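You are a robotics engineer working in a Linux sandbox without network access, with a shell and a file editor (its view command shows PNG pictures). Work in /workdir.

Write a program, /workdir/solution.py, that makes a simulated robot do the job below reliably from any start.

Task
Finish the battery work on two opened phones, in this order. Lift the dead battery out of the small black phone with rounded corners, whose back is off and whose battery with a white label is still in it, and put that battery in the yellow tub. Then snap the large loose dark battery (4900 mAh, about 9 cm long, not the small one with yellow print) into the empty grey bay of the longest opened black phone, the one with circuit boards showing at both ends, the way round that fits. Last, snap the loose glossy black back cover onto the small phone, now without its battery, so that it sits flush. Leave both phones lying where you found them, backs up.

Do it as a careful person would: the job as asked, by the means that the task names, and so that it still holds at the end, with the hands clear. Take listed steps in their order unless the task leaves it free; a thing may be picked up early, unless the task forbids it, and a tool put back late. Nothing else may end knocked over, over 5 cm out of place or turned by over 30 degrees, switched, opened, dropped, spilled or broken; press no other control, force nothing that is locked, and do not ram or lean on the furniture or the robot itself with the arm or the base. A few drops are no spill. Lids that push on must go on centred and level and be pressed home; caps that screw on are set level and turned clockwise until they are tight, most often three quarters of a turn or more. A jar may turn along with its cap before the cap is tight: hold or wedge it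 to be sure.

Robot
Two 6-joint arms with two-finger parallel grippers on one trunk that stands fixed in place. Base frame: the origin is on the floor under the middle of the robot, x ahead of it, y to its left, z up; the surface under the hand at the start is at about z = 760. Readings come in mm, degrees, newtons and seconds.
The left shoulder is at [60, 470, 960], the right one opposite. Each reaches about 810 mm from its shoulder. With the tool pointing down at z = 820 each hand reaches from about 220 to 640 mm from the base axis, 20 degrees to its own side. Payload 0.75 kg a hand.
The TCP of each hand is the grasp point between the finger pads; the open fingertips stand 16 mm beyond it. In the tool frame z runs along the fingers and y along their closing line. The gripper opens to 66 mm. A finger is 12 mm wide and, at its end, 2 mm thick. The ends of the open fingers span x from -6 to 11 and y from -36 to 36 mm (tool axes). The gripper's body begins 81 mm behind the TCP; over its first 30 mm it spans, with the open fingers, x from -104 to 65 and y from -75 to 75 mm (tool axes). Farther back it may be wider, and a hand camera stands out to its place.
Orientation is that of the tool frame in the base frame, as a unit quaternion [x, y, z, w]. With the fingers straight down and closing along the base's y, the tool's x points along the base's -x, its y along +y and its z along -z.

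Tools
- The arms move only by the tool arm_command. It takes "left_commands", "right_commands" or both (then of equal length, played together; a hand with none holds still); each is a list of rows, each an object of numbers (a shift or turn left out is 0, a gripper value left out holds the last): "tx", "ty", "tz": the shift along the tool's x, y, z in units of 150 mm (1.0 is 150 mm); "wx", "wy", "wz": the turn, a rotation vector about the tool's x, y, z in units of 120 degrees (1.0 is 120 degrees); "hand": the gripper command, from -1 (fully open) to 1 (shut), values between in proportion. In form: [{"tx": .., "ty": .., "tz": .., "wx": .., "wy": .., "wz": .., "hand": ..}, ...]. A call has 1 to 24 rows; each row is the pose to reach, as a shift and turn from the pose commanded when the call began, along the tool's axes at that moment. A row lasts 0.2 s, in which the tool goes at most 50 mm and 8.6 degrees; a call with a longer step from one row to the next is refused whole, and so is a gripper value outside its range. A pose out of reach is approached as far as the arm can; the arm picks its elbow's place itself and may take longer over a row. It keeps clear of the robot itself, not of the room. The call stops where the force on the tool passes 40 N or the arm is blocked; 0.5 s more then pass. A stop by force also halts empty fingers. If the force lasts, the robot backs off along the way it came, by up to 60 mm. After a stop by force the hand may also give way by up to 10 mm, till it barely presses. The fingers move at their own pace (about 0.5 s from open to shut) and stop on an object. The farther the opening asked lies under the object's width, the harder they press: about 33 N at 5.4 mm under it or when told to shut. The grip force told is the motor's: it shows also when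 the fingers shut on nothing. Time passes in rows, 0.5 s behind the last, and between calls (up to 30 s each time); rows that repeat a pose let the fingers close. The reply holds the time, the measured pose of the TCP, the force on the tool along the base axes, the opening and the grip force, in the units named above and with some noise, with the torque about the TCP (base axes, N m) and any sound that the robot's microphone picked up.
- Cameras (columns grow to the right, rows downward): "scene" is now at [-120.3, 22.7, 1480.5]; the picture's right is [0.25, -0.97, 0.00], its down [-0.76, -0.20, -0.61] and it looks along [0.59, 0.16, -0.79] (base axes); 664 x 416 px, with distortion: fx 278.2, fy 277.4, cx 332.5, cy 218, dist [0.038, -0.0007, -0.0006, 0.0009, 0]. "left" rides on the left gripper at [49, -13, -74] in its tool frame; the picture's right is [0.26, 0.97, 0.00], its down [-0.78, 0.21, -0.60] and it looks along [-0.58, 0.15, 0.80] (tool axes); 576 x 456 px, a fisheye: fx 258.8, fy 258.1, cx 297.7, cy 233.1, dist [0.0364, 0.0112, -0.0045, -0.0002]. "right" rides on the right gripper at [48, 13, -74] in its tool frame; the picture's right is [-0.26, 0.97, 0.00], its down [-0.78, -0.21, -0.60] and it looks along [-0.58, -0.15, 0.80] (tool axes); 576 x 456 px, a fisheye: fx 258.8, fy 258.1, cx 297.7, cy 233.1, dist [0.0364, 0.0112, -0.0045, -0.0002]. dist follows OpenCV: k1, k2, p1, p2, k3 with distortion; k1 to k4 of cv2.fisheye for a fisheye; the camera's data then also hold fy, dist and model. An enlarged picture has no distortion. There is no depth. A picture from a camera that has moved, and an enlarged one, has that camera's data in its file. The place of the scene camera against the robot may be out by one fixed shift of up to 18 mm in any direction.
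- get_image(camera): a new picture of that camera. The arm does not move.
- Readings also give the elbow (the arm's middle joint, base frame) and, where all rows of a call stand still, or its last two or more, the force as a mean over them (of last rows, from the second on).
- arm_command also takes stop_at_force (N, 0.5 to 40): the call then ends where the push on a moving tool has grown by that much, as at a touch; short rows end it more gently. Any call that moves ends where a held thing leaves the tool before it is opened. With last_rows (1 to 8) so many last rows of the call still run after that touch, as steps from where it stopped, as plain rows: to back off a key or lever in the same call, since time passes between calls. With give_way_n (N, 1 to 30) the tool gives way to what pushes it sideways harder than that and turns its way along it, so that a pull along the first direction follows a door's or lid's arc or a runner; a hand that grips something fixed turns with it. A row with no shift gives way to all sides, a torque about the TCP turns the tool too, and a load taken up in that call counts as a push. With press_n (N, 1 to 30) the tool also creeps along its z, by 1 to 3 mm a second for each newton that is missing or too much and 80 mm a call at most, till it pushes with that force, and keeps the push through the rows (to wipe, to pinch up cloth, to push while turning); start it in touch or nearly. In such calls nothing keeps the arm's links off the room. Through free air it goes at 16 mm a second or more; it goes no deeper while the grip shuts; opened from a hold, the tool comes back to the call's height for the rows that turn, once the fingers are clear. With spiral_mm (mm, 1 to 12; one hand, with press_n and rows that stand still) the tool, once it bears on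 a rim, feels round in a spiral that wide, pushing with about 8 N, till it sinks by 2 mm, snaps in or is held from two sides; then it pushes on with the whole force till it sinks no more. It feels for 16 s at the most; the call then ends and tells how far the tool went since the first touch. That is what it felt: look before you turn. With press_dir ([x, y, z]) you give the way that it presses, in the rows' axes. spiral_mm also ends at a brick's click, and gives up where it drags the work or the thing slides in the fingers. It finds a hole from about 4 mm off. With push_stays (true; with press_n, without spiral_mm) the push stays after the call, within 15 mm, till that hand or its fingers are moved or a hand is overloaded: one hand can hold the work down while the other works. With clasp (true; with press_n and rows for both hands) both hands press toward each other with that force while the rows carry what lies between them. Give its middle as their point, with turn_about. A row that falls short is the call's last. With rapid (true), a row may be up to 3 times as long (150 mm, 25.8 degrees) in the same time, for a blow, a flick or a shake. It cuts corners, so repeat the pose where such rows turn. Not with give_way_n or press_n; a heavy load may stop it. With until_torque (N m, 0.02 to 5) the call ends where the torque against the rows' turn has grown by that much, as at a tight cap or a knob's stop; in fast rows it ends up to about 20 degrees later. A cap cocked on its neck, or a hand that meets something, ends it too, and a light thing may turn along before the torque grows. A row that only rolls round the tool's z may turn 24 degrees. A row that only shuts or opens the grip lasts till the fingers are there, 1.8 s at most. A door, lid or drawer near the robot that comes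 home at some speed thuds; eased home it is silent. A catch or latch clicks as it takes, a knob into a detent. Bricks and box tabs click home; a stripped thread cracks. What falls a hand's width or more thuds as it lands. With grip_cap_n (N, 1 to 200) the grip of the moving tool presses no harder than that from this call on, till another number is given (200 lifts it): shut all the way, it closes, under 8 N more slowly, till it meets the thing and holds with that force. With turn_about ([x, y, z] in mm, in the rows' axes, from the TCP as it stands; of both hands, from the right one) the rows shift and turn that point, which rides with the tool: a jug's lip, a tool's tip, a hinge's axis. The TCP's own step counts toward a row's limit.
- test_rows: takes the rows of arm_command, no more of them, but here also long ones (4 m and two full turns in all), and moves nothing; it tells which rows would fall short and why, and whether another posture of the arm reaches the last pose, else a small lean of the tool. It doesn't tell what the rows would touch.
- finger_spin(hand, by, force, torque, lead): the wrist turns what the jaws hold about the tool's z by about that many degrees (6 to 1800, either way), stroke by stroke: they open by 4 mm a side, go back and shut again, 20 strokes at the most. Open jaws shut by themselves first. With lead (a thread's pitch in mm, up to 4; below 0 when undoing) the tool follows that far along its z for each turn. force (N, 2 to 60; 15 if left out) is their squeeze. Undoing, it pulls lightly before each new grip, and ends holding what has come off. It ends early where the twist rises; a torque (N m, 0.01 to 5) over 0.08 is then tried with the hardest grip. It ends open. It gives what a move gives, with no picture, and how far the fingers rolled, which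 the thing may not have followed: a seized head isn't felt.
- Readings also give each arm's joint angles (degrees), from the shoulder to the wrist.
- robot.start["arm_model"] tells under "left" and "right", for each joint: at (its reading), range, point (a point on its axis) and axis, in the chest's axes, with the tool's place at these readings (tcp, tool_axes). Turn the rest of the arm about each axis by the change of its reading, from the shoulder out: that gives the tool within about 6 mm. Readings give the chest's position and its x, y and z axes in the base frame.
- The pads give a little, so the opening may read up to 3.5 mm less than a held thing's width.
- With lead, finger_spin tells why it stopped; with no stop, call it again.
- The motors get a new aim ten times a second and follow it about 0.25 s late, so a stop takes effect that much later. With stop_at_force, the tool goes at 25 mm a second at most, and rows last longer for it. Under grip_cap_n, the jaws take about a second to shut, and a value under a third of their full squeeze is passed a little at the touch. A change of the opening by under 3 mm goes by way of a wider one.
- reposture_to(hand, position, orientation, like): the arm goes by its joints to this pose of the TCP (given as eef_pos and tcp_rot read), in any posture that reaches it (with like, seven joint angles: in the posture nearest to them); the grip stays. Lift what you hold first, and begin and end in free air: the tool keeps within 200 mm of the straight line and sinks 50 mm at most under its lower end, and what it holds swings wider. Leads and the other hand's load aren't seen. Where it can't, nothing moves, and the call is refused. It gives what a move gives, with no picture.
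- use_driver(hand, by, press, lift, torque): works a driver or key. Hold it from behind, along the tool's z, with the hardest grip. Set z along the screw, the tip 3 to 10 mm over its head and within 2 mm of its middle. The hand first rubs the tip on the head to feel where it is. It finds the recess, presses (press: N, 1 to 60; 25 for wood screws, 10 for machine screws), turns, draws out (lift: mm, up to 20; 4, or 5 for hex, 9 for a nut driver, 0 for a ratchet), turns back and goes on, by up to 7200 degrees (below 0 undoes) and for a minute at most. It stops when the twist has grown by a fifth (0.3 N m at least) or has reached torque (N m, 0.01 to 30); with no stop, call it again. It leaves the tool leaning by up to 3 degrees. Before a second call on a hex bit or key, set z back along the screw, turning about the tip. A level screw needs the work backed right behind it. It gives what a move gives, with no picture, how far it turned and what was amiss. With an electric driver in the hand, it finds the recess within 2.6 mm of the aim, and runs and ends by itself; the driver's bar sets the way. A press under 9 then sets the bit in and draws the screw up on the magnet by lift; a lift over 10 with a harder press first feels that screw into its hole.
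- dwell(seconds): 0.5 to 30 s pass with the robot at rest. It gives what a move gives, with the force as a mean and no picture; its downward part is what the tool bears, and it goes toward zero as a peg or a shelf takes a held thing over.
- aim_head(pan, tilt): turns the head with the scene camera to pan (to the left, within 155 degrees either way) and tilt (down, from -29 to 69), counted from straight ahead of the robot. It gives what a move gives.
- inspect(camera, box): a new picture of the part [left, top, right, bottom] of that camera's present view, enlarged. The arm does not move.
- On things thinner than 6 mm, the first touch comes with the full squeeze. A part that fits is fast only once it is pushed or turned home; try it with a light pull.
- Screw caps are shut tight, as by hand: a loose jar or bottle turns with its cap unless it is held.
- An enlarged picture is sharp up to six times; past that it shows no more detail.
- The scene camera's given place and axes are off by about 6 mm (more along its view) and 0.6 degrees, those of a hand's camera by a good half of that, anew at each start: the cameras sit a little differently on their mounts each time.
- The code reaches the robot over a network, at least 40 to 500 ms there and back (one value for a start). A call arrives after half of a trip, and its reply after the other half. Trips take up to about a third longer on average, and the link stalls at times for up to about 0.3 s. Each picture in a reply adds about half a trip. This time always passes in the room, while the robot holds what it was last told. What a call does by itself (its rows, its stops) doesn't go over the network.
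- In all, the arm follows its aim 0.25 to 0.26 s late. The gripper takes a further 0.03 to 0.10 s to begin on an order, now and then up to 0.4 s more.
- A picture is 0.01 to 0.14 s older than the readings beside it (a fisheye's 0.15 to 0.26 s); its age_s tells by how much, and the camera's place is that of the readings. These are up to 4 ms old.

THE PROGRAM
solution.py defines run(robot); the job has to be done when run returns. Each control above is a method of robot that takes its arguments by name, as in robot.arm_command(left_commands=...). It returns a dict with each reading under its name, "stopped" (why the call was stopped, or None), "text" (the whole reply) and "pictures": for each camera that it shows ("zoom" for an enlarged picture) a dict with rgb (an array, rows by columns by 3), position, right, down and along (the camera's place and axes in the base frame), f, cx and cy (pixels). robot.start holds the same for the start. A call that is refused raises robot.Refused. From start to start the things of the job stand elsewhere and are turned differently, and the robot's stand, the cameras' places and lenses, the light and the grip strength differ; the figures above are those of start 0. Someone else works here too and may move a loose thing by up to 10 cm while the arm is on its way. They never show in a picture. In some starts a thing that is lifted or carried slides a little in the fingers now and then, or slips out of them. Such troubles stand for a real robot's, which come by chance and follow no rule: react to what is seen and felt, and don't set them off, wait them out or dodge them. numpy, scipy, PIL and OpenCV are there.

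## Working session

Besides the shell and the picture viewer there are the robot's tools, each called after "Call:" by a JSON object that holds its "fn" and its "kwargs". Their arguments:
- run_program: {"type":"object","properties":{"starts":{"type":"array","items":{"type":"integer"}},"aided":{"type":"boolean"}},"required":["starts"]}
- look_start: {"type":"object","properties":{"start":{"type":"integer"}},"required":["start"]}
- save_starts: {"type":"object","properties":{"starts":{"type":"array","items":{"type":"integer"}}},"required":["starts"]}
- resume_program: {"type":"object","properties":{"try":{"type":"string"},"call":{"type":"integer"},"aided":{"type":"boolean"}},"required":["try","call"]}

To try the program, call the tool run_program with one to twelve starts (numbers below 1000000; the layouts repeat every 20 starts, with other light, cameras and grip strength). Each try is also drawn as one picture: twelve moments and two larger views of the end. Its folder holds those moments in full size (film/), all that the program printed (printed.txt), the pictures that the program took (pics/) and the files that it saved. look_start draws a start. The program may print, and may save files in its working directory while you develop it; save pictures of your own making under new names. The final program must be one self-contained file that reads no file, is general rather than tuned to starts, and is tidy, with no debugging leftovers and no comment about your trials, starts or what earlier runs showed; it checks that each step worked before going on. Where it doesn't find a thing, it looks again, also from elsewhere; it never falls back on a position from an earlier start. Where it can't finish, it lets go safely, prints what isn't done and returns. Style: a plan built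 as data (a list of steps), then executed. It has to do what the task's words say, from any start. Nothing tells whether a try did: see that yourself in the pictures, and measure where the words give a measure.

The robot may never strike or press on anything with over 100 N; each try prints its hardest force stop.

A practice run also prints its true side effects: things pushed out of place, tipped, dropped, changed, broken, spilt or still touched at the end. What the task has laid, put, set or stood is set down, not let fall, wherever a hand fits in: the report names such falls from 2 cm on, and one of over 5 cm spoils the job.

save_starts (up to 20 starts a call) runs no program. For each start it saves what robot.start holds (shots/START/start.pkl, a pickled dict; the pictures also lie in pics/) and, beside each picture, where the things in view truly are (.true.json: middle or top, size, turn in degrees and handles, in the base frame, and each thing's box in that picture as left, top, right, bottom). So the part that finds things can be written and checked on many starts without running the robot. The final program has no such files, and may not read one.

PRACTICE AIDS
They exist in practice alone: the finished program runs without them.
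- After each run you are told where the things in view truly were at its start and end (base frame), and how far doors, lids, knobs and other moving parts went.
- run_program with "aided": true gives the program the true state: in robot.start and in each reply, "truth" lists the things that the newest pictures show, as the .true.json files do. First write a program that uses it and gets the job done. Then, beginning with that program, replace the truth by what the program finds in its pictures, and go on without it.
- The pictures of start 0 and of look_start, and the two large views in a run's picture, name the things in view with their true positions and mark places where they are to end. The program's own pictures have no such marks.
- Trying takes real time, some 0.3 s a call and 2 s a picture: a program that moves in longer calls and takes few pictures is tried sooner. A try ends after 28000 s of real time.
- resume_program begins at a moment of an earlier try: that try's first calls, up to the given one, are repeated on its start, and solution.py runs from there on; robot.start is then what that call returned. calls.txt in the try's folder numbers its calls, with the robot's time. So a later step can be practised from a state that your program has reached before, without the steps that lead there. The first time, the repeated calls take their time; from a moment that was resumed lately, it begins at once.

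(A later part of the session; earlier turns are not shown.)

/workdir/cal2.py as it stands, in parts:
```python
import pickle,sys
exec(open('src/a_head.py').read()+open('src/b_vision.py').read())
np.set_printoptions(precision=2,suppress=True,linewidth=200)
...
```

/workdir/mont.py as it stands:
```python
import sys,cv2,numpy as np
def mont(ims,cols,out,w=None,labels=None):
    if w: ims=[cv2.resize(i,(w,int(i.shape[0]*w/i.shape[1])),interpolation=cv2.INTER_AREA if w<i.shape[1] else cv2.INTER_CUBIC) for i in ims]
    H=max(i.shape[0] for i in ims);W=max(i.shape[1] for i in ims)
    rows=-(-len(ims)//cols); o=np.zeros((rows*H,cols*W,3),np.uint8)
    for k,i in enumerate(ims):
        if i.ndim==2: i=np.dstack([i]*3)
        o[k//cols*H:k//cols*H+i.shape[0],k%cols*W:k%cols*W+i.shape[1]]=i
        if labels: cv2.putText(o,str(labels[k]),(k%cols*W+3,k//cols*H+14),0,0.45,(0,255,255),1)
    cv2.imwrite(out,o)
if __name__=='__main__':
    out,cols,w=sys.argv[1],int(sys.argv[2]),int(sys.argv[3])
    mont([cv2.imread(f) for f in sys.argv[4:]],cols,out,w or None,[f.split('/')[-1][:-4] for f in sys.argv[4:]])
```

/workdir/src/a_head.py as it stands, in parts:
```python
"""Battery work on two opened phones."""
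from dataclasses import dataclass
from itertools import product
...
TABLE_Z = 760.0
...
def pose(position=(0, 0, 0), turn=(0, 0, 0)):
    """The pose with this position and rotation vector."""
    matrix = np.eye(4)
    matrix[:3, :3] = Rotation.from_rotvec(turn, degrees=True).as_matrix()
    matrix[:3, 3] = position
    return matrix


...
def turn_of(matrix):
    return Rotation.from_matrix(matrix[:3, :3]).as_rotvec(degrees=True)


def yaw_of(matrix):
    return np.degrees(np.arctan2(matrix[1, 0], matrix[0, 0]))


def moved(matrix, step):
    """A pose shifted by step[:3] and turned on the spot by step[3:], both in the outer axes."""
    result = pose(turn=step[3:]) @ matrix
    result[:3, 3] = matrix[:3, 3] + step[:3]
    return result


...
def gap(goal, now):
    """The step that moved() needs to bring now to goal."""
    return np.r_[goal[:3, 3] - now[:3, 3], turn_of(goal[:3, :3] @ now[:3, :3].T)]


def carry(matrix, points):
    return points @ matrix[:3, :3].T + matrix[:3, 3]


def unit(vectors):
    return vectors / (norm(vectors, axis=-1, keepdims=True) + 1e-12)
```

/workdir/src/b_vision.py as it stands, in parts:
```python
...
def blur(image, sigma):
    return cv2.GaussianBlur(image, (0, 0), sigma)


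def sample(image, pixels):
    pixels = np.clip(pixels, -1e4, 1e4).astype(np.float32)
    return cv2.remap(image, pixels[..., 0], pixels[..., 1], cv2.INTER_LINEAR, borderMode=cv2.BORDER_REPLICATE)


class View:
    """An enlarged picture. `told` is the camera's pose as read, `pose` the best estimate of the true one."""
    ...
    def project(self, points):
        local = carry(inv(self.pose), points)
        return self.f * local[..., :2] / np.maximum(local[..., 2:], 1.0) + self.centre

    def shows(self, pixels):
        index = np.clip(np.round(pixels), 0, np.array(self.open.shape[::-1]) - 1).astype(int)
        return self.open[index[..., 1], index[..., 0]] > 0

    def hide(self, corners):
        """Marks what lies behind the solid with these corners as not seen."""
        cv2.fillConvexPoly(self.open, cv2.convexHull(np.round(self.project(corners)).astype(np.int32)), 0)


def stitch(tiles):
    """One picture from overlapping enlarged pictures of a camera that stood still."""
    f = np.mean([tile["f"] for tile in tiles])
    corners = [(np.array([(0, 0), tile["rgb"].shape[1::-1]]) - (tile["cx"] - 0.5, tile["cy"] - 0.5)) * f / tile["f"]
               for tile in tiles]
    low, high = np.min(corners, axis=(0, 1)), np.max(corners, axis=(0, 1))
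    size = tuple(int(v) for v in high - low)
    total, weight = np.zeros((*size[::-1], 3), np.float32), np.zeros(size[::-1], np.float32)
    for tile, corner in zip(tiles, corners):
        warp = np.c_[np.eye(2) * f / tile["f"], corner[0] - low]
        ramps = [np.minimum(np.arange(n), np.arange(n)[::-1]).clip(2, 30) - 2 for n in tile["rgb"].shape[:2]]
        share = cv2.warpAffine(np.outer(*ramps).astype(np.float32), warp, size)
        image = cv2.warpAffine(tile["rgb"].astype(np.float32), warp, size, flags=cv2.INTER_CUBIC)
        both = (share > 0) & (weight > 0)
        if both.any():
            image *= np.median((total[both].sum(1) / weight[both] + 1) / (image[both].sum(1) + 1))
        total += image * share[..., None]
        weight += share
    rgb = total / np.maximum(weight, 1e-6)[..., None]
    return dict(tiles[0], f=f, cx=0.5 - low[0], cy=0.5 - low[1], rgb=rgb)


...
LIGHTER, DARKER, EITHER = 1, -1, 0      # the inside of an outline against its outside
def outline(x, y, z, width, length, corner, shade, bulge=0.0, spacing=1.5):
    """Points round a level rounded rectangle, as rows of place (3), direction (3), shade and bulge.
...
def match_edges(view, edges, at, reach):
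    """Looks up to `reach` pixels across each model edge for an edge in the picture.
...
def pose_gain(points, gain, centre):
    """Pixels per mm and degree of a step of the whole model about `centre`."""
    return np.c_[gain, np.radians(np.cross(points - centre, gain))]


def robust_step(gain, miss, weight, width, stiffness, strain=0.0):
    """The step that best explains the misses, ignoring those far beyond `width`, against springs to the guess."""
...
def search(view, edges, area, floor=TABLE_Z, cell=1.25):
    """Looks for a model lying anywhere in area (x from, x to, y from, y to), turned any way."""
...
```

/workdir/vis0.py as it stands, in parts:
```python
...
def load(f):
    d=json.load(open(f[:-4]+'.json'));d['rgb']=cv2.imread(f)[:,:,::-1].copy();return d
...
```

```bash
cd /workdir; cat > src/c_things.py <<'E'
# ---------------------------------------------------------------- the things of the job

@dataclass(frozen=True, eq=False)
class Thing:
    """Its frame lies in the middle of its underside: x across it, y toward its head, z up."""
    name: str
    size: tuple
    edges: np.ndarray

    def corners(self, at, margin=2.0):
        width, length, height = self.size
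        box = product((-width / 2 - margin, width / 2 + margin), (-length / 2 - margin, length / 2 + margin),
                      (0, height))
        return carry(at, np.array(list(box)))


SMALL_PHONE = Thing("small phone", (56, 121, 4.2), np.vstack([
    outline(0, 0, 3.6, 55.2, 120.1, 11.9, EITHER),
    outline(8.1, 30.1, 4.1, 20.3, 16.3, 1.6, LIGHTER),         # card holder
    outline(0, -12, 4.3, 44.2, 58.2, 1.5, LIGHTER)]))          # battery bed
DEAD_BATTERY = Thing("dead battery", (42, 55, 4.2), np.vstack([
    outline(0, 0, 4.0, 42, 55, 2, EITHER, spacing=3),
    outline(0, 4.0, 4.2, 24.2, 10.2, 0.5, LIGHTER),            # label
    outline(0, -21, 4.2, 41, 6.2, 0.5, LIGHTER)]))             # hatched band
COVER = Thing("back cover", (57, 122, 6), np.vstack([
    outline(0, 0, 0.9, 56.1, 121, 12.1, EITHER, bulge=3.6),
    outline(-14.8, 45.3, 6, 10.7, 12.2, 3.9, LIGHTER, spacing=1),     # camera ring
    outline(-15, 45.35, 6, 5.9, 5.9, 2.95, DARKER, spacing=1),
    outline(6.4, 46.35, 6, 17, 1.1, 0, LIGHTER)]))             # speaker slit
NEW_BATTERY = Thing("large battery", (62, 88, 4.5), np.vstack([
    outline(0, 0, 4.4, 62.2, 88.3, 2.8, EITHER),
    outline(-11.1, -38, 4.6, 10.85, 12.3, 0.5, LIGHTER, spacing=1),   # contact tab
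    outline(3, -10, 4.4, 9.54, 9.54, 4.77, LIGHTER, spacing=1),       # printed symbols
    outline(-25, -13, 4.4, 5.3, 5.3, 2.65, LIGHTER, spacing=1),
    outline(15.15, 28, 4.4, 5.7, 5.7, 2, LIGHTER, spacing=1)]))
LONG_PHONE = Thing("long phone", (74, 163, 7.6), np.vstack([
    outline(0, 0, 7.6, 74.2, 163.3, 9.4, EITHER, spacing=3),   # rim
    outline(0, 0, 7.5, 69.85, 158.9, 7.5, EITHER, spacing=3),
    outline(-2, -11, 3, 62.85, 88.7, 2.7, LIGHTER, spacing=2),  # bay
    outline(0, -68.1, 5, 65.2, 19.1, 3.3, LIGHTER, spacing=2),  # lower board and its parts
    outline(-21, -66, 7.1, 17.2, 13.3, 2.3, LIGHTER),
    outline(-3, -71, 7.5, 10.2, 8.3, 1.6, LIGHTER),
    outline(-14, 72, 7.5, 15.3, 8.3, 2.2, LIGHTER),            # parts of the main board
    outline(-24, 39, 7.4, 12.2, 6.2, 0.5, LIGHTER),
    outline(3, 61, 7.25, 11.3, 12.35, 2.9, LIGHTER),
    outline(3, 40, 7.2, 7.2, 11.35, 2.3, LIGHTER),
    outline(-5, 39, 7.3, 3.9, 9.2, 1.6, LIGHTER),
    outline(20.1, 36, 6.7, 11.1, 4.2, 0.5, LIGHTER)]))
TUB = Thing("yellow tub", (120, 90, 60), np.vstack([
    outline(0, 0, 60, 120, 90, 10, EITHER, spacing=2),
    outline(0, 0, 60, 116, 86, 8, EITHER, spacing=2)]))


E
cat > src/d_bench.py <<'E'
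# ---------------------------------------------------------------- where a camera truly is

def level_camera(view, places):
    """Corrects the height and tilt of the scene camera so that the things show in their known sizes."""
    places = dict(places)
    for reach in (4, 3, 2, 2):
        gains, misses, weights = [], [], []
        for n, (thing, at) in enumerate(places.items()):
            points, gain, miss, weight, _ = match_edges(view, thing.edges, at, reach)
            full = np.zeros((len(miss), 3 + 3 * len(places)))
            full[:, :3] = -pose_gain(points, gain, view.pose[:3, 3])[:, 2:5]
            full[:, 3 * n + 3:3 * n + 6] = pose_gain(points, gain, at[:3, 3])[:, (0, 1, 5)]
            gains.append(full), misses.append(miss), weights.append(weight)
        stiffness = np.r_[1e-4, 0.05, 0.05, np.full(3 * len(places), 1e-6)]
        steps = robust_step(np.vstack(gains), np.concatenate(misses), np.concatenate(weights), reach / 3, stiffness)
        view.pose = moved(view.pose, np.r_[0, 0, steps[:3], 0])
        for thing, (x, y, yaw) in zip(places, steps[3:].reshape(-1, 3)):
            places[thing] = moved(places[thing], np.array([x, y, 0, 0, 0, yaw]))
    return places


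class Bench:
    """A top view of the bench's grain, 1 mm a cell, from which a hand camera tells its true pose."""
    GROUND = np.dstack([*np.mgrid[50.:800, -700.:600], np.full((750, 1300), TABLE_Z)])

    def __init__(self, view):
        self.map, self.known = self.grain(view, self.GROUND)

    @staticmethod
    def grain(view, ground, allowed=True):
        """The fine pattern of the surface, freed of light and shade, and where it is seen."""
        pixels = view.project(ground)
        seen = view.shows(pixels) & allowed
        mask = seen.astype(np.float32)

        def mean(image, sigma):
            return blur(image * mask, sigma) / (blur(mask, sigma) + 1e-6)

        top = sample(np.log(blur(view.rgb.mean(2), 0.6) + 30), pixels)
        detail = (mean(top, 0.9) - mean(top, 3)) * mask
        return detail / np.sqrt(mean(detail ** 2, 3) + 0.006 ** 2), seen

    def window(self, view):
        height = view.pose[2, 3] - TABLE_Z
        middle = carry(view.pose, np.array([0, -0.35, 0.94]) * height) - self.GROUND[0, 0]
        radius = np.clip(1.15 * height, 130, 230)
        return tuple(slice(max(int(c - radius), 0), max(int(c + radius), 50)) for c in middle[:2])

    def match_patches(self, view, reach, half=16):
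        """The camera's rough pose, from patches of grain found up to `reach` mm from where they were expected."""
        window = self.window(view)
        ground = self.GROUND[window]
        grain, seen = self.grain(view, ground)
        grain, known = blur(grain, 1.0), blur(self.map[window], 1.0)
        pairs = []
        for i, j in product(*(range(half, n - half, 14) for n in grain.shape)):
            patch = np.s_[i - half:i + half + 1, j - half:j + half + 1]
            if seen[patch].mean() > 0.8 and grain[patch].std() > 0.15:
                i0, j0 = max(i - half - reach, 0), max(j - half - reach, 0)
                near = known[i0:i + half + reach + 1, j0:j + half + reach + 1]
                _, score, _, (dj, di) = cv2.minMaxLoc(cv2.matchTemplate(near, grain[patch], cv2.TM_CCOEFF_NORMED))
                if 0.55 < score < 0.9999:
                    pairs.append((ground[i, j], ground[i0 + di + half, j0 + dj + half]))
        if len(pairs) < 10:
            return view.pose
        expected, found = np.array(pairs).transpose(1, 0, 2)
        good = cv2.findHomography(expected[:, :2], found[:, :2], cv2.RANSAC, 1.5, maxIters=4000)[1].ravel() > 0
        if good.sum() < 10:
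            return view.pose
        back = inv(view.pose)
        rays = carry(back, expected[good])
        _, turn, shift = cv2.solvePnP(found[good], rays[:, :2] / rays[:, 2:], np.eye(3), None,
                                      np.radians(turn_of(back)), back[:3, 3].copy(), True)
        return inv(pose(shift.ravel(), np.degrees(turn.ravel())))

    def align(self, view):
        """The camera's exact pose, from a rough one, and the area in mm2 over which the grain agrees."""
        window = self.window(view)
        ground, known = self.GROUND[window], self.map[window]
        for _ in range(12):
            grain, seen = self.grain(view, ground, self.known[window])
            likeness = blur(grain * known, 4) / np.sqrt(blur(grain ** 2, 4) * blur(known ** 2 * seen, 4) + 1e-3)
            use = (cv2.erode(seen.astype(np.uint8), np.ones((7, 7))) > 0) & (likeness > 0.6)
            points, sight = ground[use], ground[use] - view.pose[:3, 3]
            slope = np.stack([part[use] for part in np.gradient((grain + known) / 2)], 1)
            gain = pose_gain(points, np.c_[slope, -(slope * sight[:, :2]).sum(1) / sight[:, 2]], view.pose[:3, 3])
            weight = (likeness[use] - 0.6) / (1.1 - likeness[use]) * unit(sight)[:, 2] ** 2
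            step = np.linalg.solve((gain.T * weight) @ gain + 0.01 * np.eye(6), gain.T @ (weight * (grain - known)[use]))
            view.pose = moved(view.pose, step)
            if np.abs(step).max() < 0.02:
                break
        return view.pose, (likeness[use] > 0.8).sum()


E
python3 - <<'E'
s=open('src/b_vision.py').read()
a=s.index('    def hide(');b=s.index('def stitch')
s=s[:a]+'''    def without(self, solids):
        """The same view, blind where these solids (each given by its corners) show in it."""
        rest = copy(self)
        rest.open = self.open.copy()
        for corners in solids:
            pixels = np.round(self.project(corners).clip(-2e4, 2e4)).astype(np.int32)
            cv2.fillConvexPoly(rest.open, cv2.convexHull(pixels), 0)
        return rest


'''+s[b:]
open('src/b_vision.py','w').write(s)
s=open('src/a_head.py').read().replace('from dataclasses','from copy import copy\nfrom dataclasses');open('src/a_head.py','w').write(s)
E
cat > build.sh <<'E'
cd /workdir; cat src/*.py > core.py
E
sh build.sh
cat > t1.py <<'E'
from core import *
import pickle,time
from mont import mont
np.set_printoptions(precision=2,suppress=True,linewidth=200)
ims=[]
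for s in(7,0):
    L=pickle.load(open(f'runs/005_start{s}/log.pkl','rb'))
    v=View(stitch([r['pictures']['zoom'] for t,r in L if t=='tile']));pl={}
    for th in(SMALL_PHONE,COVER,NEW_BATTERY,LONG_PHONE,TUB,DEAD_BATTERY):
        t=time.time();at,sc=search(v,th.edges,(150,620,-520,380),760+4.2*(th is DEAD_BATTERY));print(th.name,at[:3,3],round(yaw_of(at),2),round(sc,2),round(time.time()-t,1));pl[th]=at
    p2=level_camera(v,{t:pl[t] for t in(SMALL_PHONE,NEW_BATTERY,LONG_PHONE)});print(gap(v.pose,v.told),norm(p2[SMALL_PHONE][:3,3]-p2[NEW_BATTERY][:3,3])/np.hypot(150,300))
    at,sc=search(v,TUB.edges,(250,520,-220,180));print(at[:3,3]-p2[SMALL_PHONE][:3,3],sc)
    u=v.project(carry(at,TUB.edges[:,:3]));lo=u.min(0).astype(int)-10;im=cv2.resize(v.rgb[lo[1]:lo[1]+220,lo[0]:lo[0]+260,::-1].clip(0,255).astype(np.uint8),None,fx=3,fy=3,interpolation=cv2.INTER_CUBIC)
    for a in (u-lo)*3+1:cv2.circle(im,tuple(np.round(a).astype(int)),1,(0,0,255),-1)
    ims.append(im)
mont(ims,2,'v/a.png')
E
python3 t1.py
```

```text
small phone [402.61 -43.22 760.  ] -179.64 0.5 0.8
back cover [423.47 100.7  760.  ] -89.66 0.7 0.8
large battery [ 360.32 -320.43  760.  ] -166.41 0.67 0.8
long phone [ 360.17 -308.13  760.  ] 13.84 0.54 0.8
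yellow tub [380.71 -43.09 760.  ] 90.17 0.78 0.8
dead battery [409.2   99.97 764.2 ] -89.81 0.85 0.8
[0.   0.   2.27 0.9  0.34 0.  ] 0.8294326731049696
[-21.3   -0.66  -0.  ] 0.7073249919134157
small phone [472.81 169.2  760.  ] -89.55 0.54 0.8
back cover [476.13 170.53 760.  ] -89.51 0.63 0.8
large battery [ 472.66 -167.19  760.  ] 23.59 0.63 0.8
long phone [ 475.75 -176.84  760.  ] -156.7 0.61 0.9
yellow tub [433.63  27.24 760.  ] 90.11 0.67 0.8
dead battery [461.66 169.66 764.2 ] -90.04 0.78 0.8
[  0.     0.   -18.18  -0.45  -0.19  -0.  ] 0.979728488931321
[ -39.   -140.13   -0.  ] 0.9026949196064546
```

View /workdir/v/a.png

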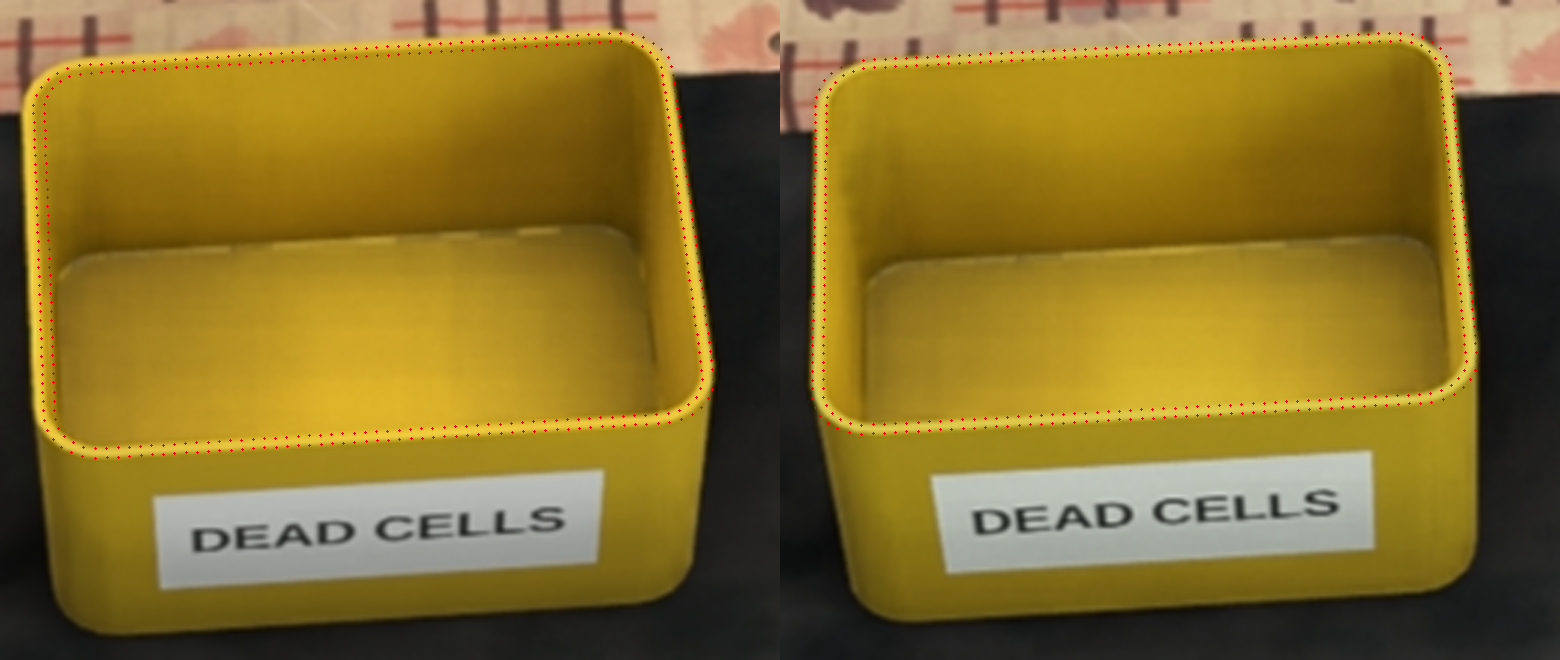

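```bash
cd /workdir && ls -la . src runs && cat build.sh && cat src/a_head.py src/b_vision.py
```

```text
.:
total 205876
drwxr-xr-x  9 agent agent      4096 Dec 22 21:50 .
drwxr-xr-x 22 root  root       4096 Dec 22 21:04 ..
drwxr-xr-x  2 agent agent      4096 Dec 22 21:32 __pycache__
-rw-r--r--  1 agent agent       964 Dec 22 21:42 an1.py
-rw-r--r--  1 agent agent       432 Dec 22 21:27 an2.py
-rw-r--r--  1 agent agent       748 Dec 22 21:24 an3.py
-rw-r--r--  1 agent agent      1417 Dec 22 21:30 an4.py
-rw-r--r--  1 agent agent      2113 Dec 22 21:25 ba.py
-rw-r--r--  1 agent agent 105247727 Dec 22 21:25 ba_005_start0.pkl
-rw-r--r--  1 agent agent 105418495 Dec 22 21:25 ba_005_start7.pkl
-rw-r--r--  1 agent agent        36 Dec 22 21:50 build.sh
-rw-r--r--  1 agent agent      2008 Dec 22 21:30 cal.pkl
-rw-r--r--  1 agent agent      2802 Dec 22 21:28 cal.py
-rw-r--r--  1 agent agent      3009 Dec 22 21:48 cal2.py
-rw-r--r--  1 agent agent     19376 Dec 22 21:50 core.py
-rw-r--r--  1 agent agent      2423 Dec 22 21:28 edge0.py
-rw-r--r--  1 agent agent      2773 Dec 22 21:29 fcal.py
-rw-r--r--  1 agent agent      3017 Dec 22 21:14 lib0.py
-rw-r--r--  1 agent agent      3331 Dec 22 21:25 loc0.py
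-rw-r--r--  1 agent agent       809 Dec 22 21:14 mont.py
-rw-r--r--  1 agent agent      2030 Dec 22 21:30 o.txt
drwxr-xr-x  2 agent agent      4096 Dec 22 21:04 pics
-rw-r--r--  1 agent agent       773 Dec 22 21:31 plot.py
-rw-r--r--  1 agent agent      6170 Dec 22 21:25 poses7.pkl
drwxr-xr-x 10 agent agent      4096 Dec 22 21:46 runs
drwxr-xr-x 22 agent agent      4096 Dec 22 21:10 shots
-rw-r--r--  1 agent agent      1135 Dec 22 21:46 solution.py
drwxr-xr-x  2 agent agent      4096 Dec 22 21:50 src
drwxr-xr-x  3 agent agent      4096 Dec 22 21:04 start0
-rw-r--r--  1 agent agent      1127 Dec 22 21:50 t1.py
-rw-r--r--  1 agent agent      1126 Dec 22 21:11 tab.py
drwxr-xr-x  2 agent agent      4096 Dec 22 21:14 v
-rw-r--r--  1 agent agent      2924 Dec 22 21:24 vis0.py

runs:
total 40
drwxr-xr-x 10 agent agent 4096 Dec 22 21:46 .
drwxr-xr-x  9 agent agent 4096 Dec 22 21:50 ..
drwxr-xr-x  3 agent agent 4096 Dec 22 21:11 002_start1
drwxr-xr-x  4 agent agent 4096 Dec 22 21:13 003_start0
drwxr-xr-x  4 agent agent 4096 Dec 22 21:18 004_start0
drwxr-xr-x  4 agent agent 4096 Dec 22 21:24 005_start0
drwxr-xr-x  4 agent agent 4096 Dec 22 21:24 005_start7
drwxr-xr-x  4 agent agent 4096 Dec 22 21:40 006_start0
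drwxr-xr-x  4 agent agent 4096 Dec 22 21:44 007_start0
drwxr-xr-x  4 agent agent 4096 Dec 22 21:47 008_start0

src:
total 36
drwxr-xr-x 2 agent agent 4096 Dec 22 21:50 .
drwxr-xr-x 9 agent agent 4096 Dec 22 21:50 ..
-rw-r--r-- 1 agent agent 1574 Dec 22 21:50 a_head.py
-rw-r--r-- 1 agent agent 9773 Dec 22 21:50 b_vision.py
-rw-r--r-- 1 agent agent 2822 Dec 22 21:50 c_things.py
-rw-r--r-- 1 agent agent 5207 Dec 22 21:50 d_bench.py
cd /workdir; cat src/*.py > core.py
"""Battery work on two opened phones."""
from copy import copy
from dataclasses import dataclass
from itertools import product

import cv2
import numpy as np
from numpy.linalg import inv, norm
from scipy import fft
from scipy.spatial.transform import Rotation

TABLE_Z = 760.0


class Trouble(Exception):
    """A step did not go as planned."""


# ---------------------------------------------------------------- poses (4 x 4, mm, degrees)

def pose(position=(0, 0, 0), turn=(0, 0, 0)):
    """The pose with this position and rotation vector."""
    matrix = np.eye(4)
    matrix[:3, :3] = Rotation.from_rotvec(turn, degrees=True).as_matrix()
    matrix[:3, 3] = position
    return matrix


def flat(x, y, z, yaw):
    return pose((x, y, z), (0, 0, yaw))


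def turn_of(matrix):
    return Rotation.from_matrix(matrix[:3, :3]).as_rotvec(degrees=True)


def yaw_of(matrix):
    return np.degrees(np.arctan2(matrix[1, 0], matrix[0, 0]))


def moved(matrix, step):
    """A pose shifted by step[:3] and turned on the spot by step[3:], both in the outer axes."""
    result = pose(turn=step[3:]) @ matrix
    result[:3, 3] = matrix[:3, 3] + step[:3]
    return result


def raised(matrix, height):
    return pose((0, 0, height)) @ matrix


def gap(goal, now):
    """The step that moved() needs to bring now to goal."""
    return np.r_[goal[:3, 3] - now[:3, 3], turn_of(goal[:3, :3] @ now[:3, :3].T)]


def carry(matrix, points):
    return points @ matrix[:3, :3].T + matrix[:3, 3]


def unit(vectors):
    return vectors / (norm(vectors, axis=-1, keepdims=True) + 1e-12)


# ---------------------------------------------------------------- pictures

def blur(image, sigma):
    return cv2.GaussianBlur(image, (0, 0), sigma)


def sample(image, pixels):
    pixels = np.clip(pixels, -1e4, 1e4).astype(np.float32)
    return cv2.remap(image, pixels[..., 0], pixels[..., 1], cv2.INTER_LINEAR, borderMode=cv2.BORDER_REPLICATE)


class View:
    """An enlarged picture. `told` is the camera's pose as read, `pose` the best estimate of the true one."""

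    def __init__(self, picture):
        self.rgb = blur(np.asarray(picture["rgb"], np.float32).clip(0), 0.6)
        self.f = picture["f"]
        self.centre = np.array([picture["cx"], picture["cy"]]) - 0.5
        axes = np.array([picture["right"], picture["down"], picture["along"]]).T
        self.told = self.pose = pose(picture["position"], turn_of(axes))
        self.open = np.zeros(self.rgb.shape[:2], np.uint8)
        self.open[4:-4, 4:-4] = 1

    def project(self, points):
        local = carry(inv(self.pose), points)
        return self.f * local[..., :2] / np.maximum(local[..., 2:], 1.0) + self.centre

    def shows(self, pixels):
        index = np.clip(np.round(pixels), 0, np.array(self.open.shape[::-1]) - 1).astype(int)
        return self.open[index[..., 1], index[..., 0]] > 0

    def without(self, solids):
        """The same view, blind where these solids (each given by its corners) show in it."""
        rest = copy(self)
        rest.open = self.open.copy()
        for corners in solids:
            pixels = np.round(self.project(corners).clip(-2e4, 2e4)).astype(np.int32)
            cv2.fillConvexPoly(rest.open, cv2.convexHull(pixels), 0)
        return rest


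def stitch(tiles):
    """One picture from overlapping enlarged pictures of a camera that stood still."""
    f = np.mean([tile["f"] for tile in tiles])
    corners = [(np.array([(0, 0), tile["rgb"].shape[1::-1]]) - (tile["cx"] - 0.5, tile["cy"] - 0.5)) * f / tile["f"]
               for tile in tiles]
    low, high = np.min(corners, axis=(0, 1)), np.max(corners, axis=(0, 1))
    size = tuple(int(v) for v in high - low)
    total, weight = np.zeros((*size[::-1], 3), np.float32), np.zeros(size[::-1], np.float32)
    for tile, corner in zip(tiles, corners):
        warp = np.c_[np.eye(2) * f / tile["f"], corner[0] - low]
        ramps = [np.minimum(np.arange(n), np.arange(n)[::-1]).clip(2, 30) - 2 for n in tile["rgb"].shape[:2]]
        share = cv2.warpAffine(np.outer(*ramps).astype(np.float32), warp, size)
        image = cv2.warpAffine(tile["rgb"].astype(np.float32), warp, size, flags=cv2.INTER_CUBIC)
        both = (share > 0) & (weight > 0)
        if both.any():
            image *= np.median((total[both].sum(1) / weight[both] + 1) / (image[both].sum(1) + 1))
        total += image * share[..., None]
        weight += share
    rgb = total / np.maximum(weight, 1e-6)[..., None]
    return dict(tiles[0], f=f, cx=0.5 - low[0], cy=0.5 - low[1], rgb=rgb)


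# ---------------------------------------------------------------- edge models

LIGHTER, DARKER, EITHER = 1, -1, 0      # the inside of an outline against its outside


def outline(x, y, z, width, length, corner, shade, bulge=0.0, spacing=1.5):
    """Points round a level rounded rectangle, as rows of place (3), direction (3), shade and bulge.

    The bulge is the radius of a rounded side, whose silhouette depends on the line of sight.
    """
    points, normals = [], []
    for side in range(4):
        out = np.round([np.cos(side * np.pi / 2), np.sin(side * np.pi / 2)])
        along = np.array([-out[1], out[0]])
        reach, half = np.roll([width / 2, length / 2], side)
        half -= corner
        count = int(np.ceil(2 * half / spacing - 0.8))
        for share in (np.arange(count) + 0.5) / max(count, 1):
            points.append(out * reach + along * half * (2 * share - 1))
            normals.append(out)
        count = int(corner * np.pi / 2 / spacing)
        for angle in (np.arange(count) + 0.5) / max(count, 1) * np.pi / 2:
            normals.append(out * np.cos(angle) + along * np.sin(angle))
            points.append(out * (reach - corner) + along * half + normals[-1] * corner)
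    return np.array([(x + p[0], y + p[1], z, -n[1], n[0], 0, shade, bulge) for p, n in zip(points, normals)])


def edge_points(view, edges, at):
    """Places and directions of a model's edges as this view sees them."""
    points, directions = carry(at, edges[:, :3]), edges[:, 3:6] @ at[:3, :3].T
    grazing = unit(np.cross(points - view.pose[:3, 3], directions))
    return points + edges[:, 7:] * (grazing - np.cross(directions, at[:3, 2])), directions


def match_edges(view, edges, at, reach):
    """Looks up to `reach` pixels across each model edge for an edge in the picture.

    Gives the points, the pixels per mm of their shifts, the misses in pixels, the weights and which are in view.
    """
    points, directions = edge_points(view, edges, at)
    pixels = view.project(points)
    along = unit(view.project(points + 0.1 * directions) - pixels)
    across = np.c_[-along[:, 1], along[:, 0]]
    offsets = np.arange(-reach - 1, reach + 1.01, 0.5)
    line = pixels[:, None] + across[:, None] * offsets[:, None]
    profile = np.mean([sample(view.rgb, line + along[:, None] * side) for side in (-1.5, 0, 1.5)], axis=0)
    fall = (profile[:, :-2] - profile[:, 2:]) / np.sqrt(profile.mean(axis=(1, 2), keepdims=True) + 10)
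    fall = np.where(edges[:, 6:7] == EITHER, np.sqrt((fall ** 2).mean(2)), fall.mean(2) * edges[:, 6:7])
    before, here, after, offsets = fall[:, :-2], fall[:, 1:-1], fall[:, 2:], offsets[2:-2]
    merit = ((here >= before) & (here > after)) * np.sqrt(here.clip(0)) * np.exp(-0.7 * (offsets / reach) ** 2)
    best = np.arange(len(points)), merit.argmax(1)
    before, here, after = before[best], here[best], after[best]
    miss = offsets[best[1]] + (0.25 * (before - after) / np.minimum(before - 2 * here + after, -1e-6)).clip(-1, 1)
    seen = view.shows(line[:, 0]) & view.shows(line[:, -1])
    weight = (seen & (merit[best] > 0)) * here ** 4 / (here ** 4 + 0.2 ** 4)
    gain = np.stack([((view.project(points + 0.1 * axis) - pixels) * across).sum(1) * 10 for axis in np.eye(3)], 1)
    return points, gain, miss, weight, seen


def pose_gain(points, gain, centre):
    """Pixels per mm and degree of a step of the whole model about `centre`."""
    return np.c_[gain, np.radians(np.cross(points - centre, gain))]


def robust_step(gain, miss, weight, width, stiffness, strain=0.0):
    """The step that best explains the misses, ignoring those far beyond `width`, against springs to the guess."""
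    step = np.zeros(gain.shape[1])
    for scale in (3, 2, 1, 1):
        trust = weight / (1 + ((miss - gain @ step) / (width * scale)) ** 2) ** 2
        step = np.linalg.solve((gain.T * trust) @ gain + np.diag(stiffness),
                               gain.T @ (trust * miss) - stiffness * strain)
    return step


LYING = np.array([30, 30, 1e-3, 1e-3, 1e-3, 30])      # how far a guess may be out, in mm and degrees


def agreement(view, edges, at):
    """The share of a model's edges in view that the picture bears out."""
    _, _, miss, weight, seen = match_edges(view, edges, at, 3)
    return (weight * (np.abs(miss) < 0.9)).sum() / max(seen.sum(), 0.4 * len(edges))


def fit(view, edges, guess, play=LYING, reaches=(6, 4, 2.5, 2)):
    """The pose near `guess` that lays a model's edges on the picture's, and how well they agree."""
    at = guess
    for reach in reaches:
        points, gain, miss, weight, _ = match_edges(view, edges, at, reach)
        at = moved(at, robust_step(pose_gain(points, gain, at[:3, 3]), miss, weight, reach / 3,
                                   1 / np.square(play), gap(at, guess)))
    return at, agreement(view, edges, at)


def search(view, edges, area, floor=TABLE_Z, cell=1.25):
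    """Looks for a model lying anywhere in area (x from, x to, y from, y to), turned any way."""
    level = edges[:, 2].mean()
    x, y = np.mgrid[area[0]:area[1]:cell, area[2]:area[3]:cell]
    pixels = view.project(np.dstack([x, y, np.full(x.shape, floor + level)]))
    top = sample(np.sqrt(blur(view.rgb.mean(2), 0.8) + 10), pixels)
    slope = (np.gradient(top, axis=0) + 1j * np.gradient(top, axis=1)) * view.shows(pixels)
    size = np.abs(slope) + 1e-9
    strength = size ** 2 / (size ** 2 + 0.1 ** 2 + blur(size, 3) ** 2)
    shape = [fft.next_fast_len(n + 40) for n in top.shape]
    soft = np.exp(-2 * np.pi ** 2 * np.add.outer(fft.fftfreq(shape[0]) ** 2, fft.fftfreq(shape[1]) ** 2) * 0.7)
    spectra = [(fft.fft2(strength * (slope / size) ** n, shape) * soft).astype(np.complex64) for n in (1, 2)]
    sight = np.array([x.mean(), y.mean(), floor]) - view.pose[:3, 3]
    best, best_yaw = np.zeros(top.shape, np.float32), np.zeros(top.shape)
    for yaw in range(0, 360, 3):
        turn = flat(0, 0, -level, yaw)
        points, inward = carry(turn, edges[:, :3]), edges[:, 3:6] @ turn[:3, :3].T @ (1j, -1, 0)
        cells = tuple((np.round((points[:, :2] - points[:, 2:] * sight[:2] / sight[2]) / cell).astype(int) % shape).T)
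        total = 0
        for spectrum, value in zip(spectra, (2 * inward * edges[:, 6], inward ** 2 * (edges[:, 6] == EITHER))):
            stamp = np.zeros(shape, np.complex64)
            np.add.at(stamp, cells, value)
            total = total + spectrum * fft.fft2(stamp).conj()
        score = fft.ifft2(total).real[:top.shape[0], :top.shape[1]]
        best_yaw[score > best] = yaw
        best = np.maximum(best, score)
    peaks = best * (best == cv2.dilate(best, np.ones((5, 5))))
    fits = [fit(view, edges, flat(x.flat[i], y.flat[i], floor, best_yaw.flat[i]))
            for i in np.argsort(-peaks, axis=None)[:8]]
    return max(fits, key=lambda found: found[1])
```

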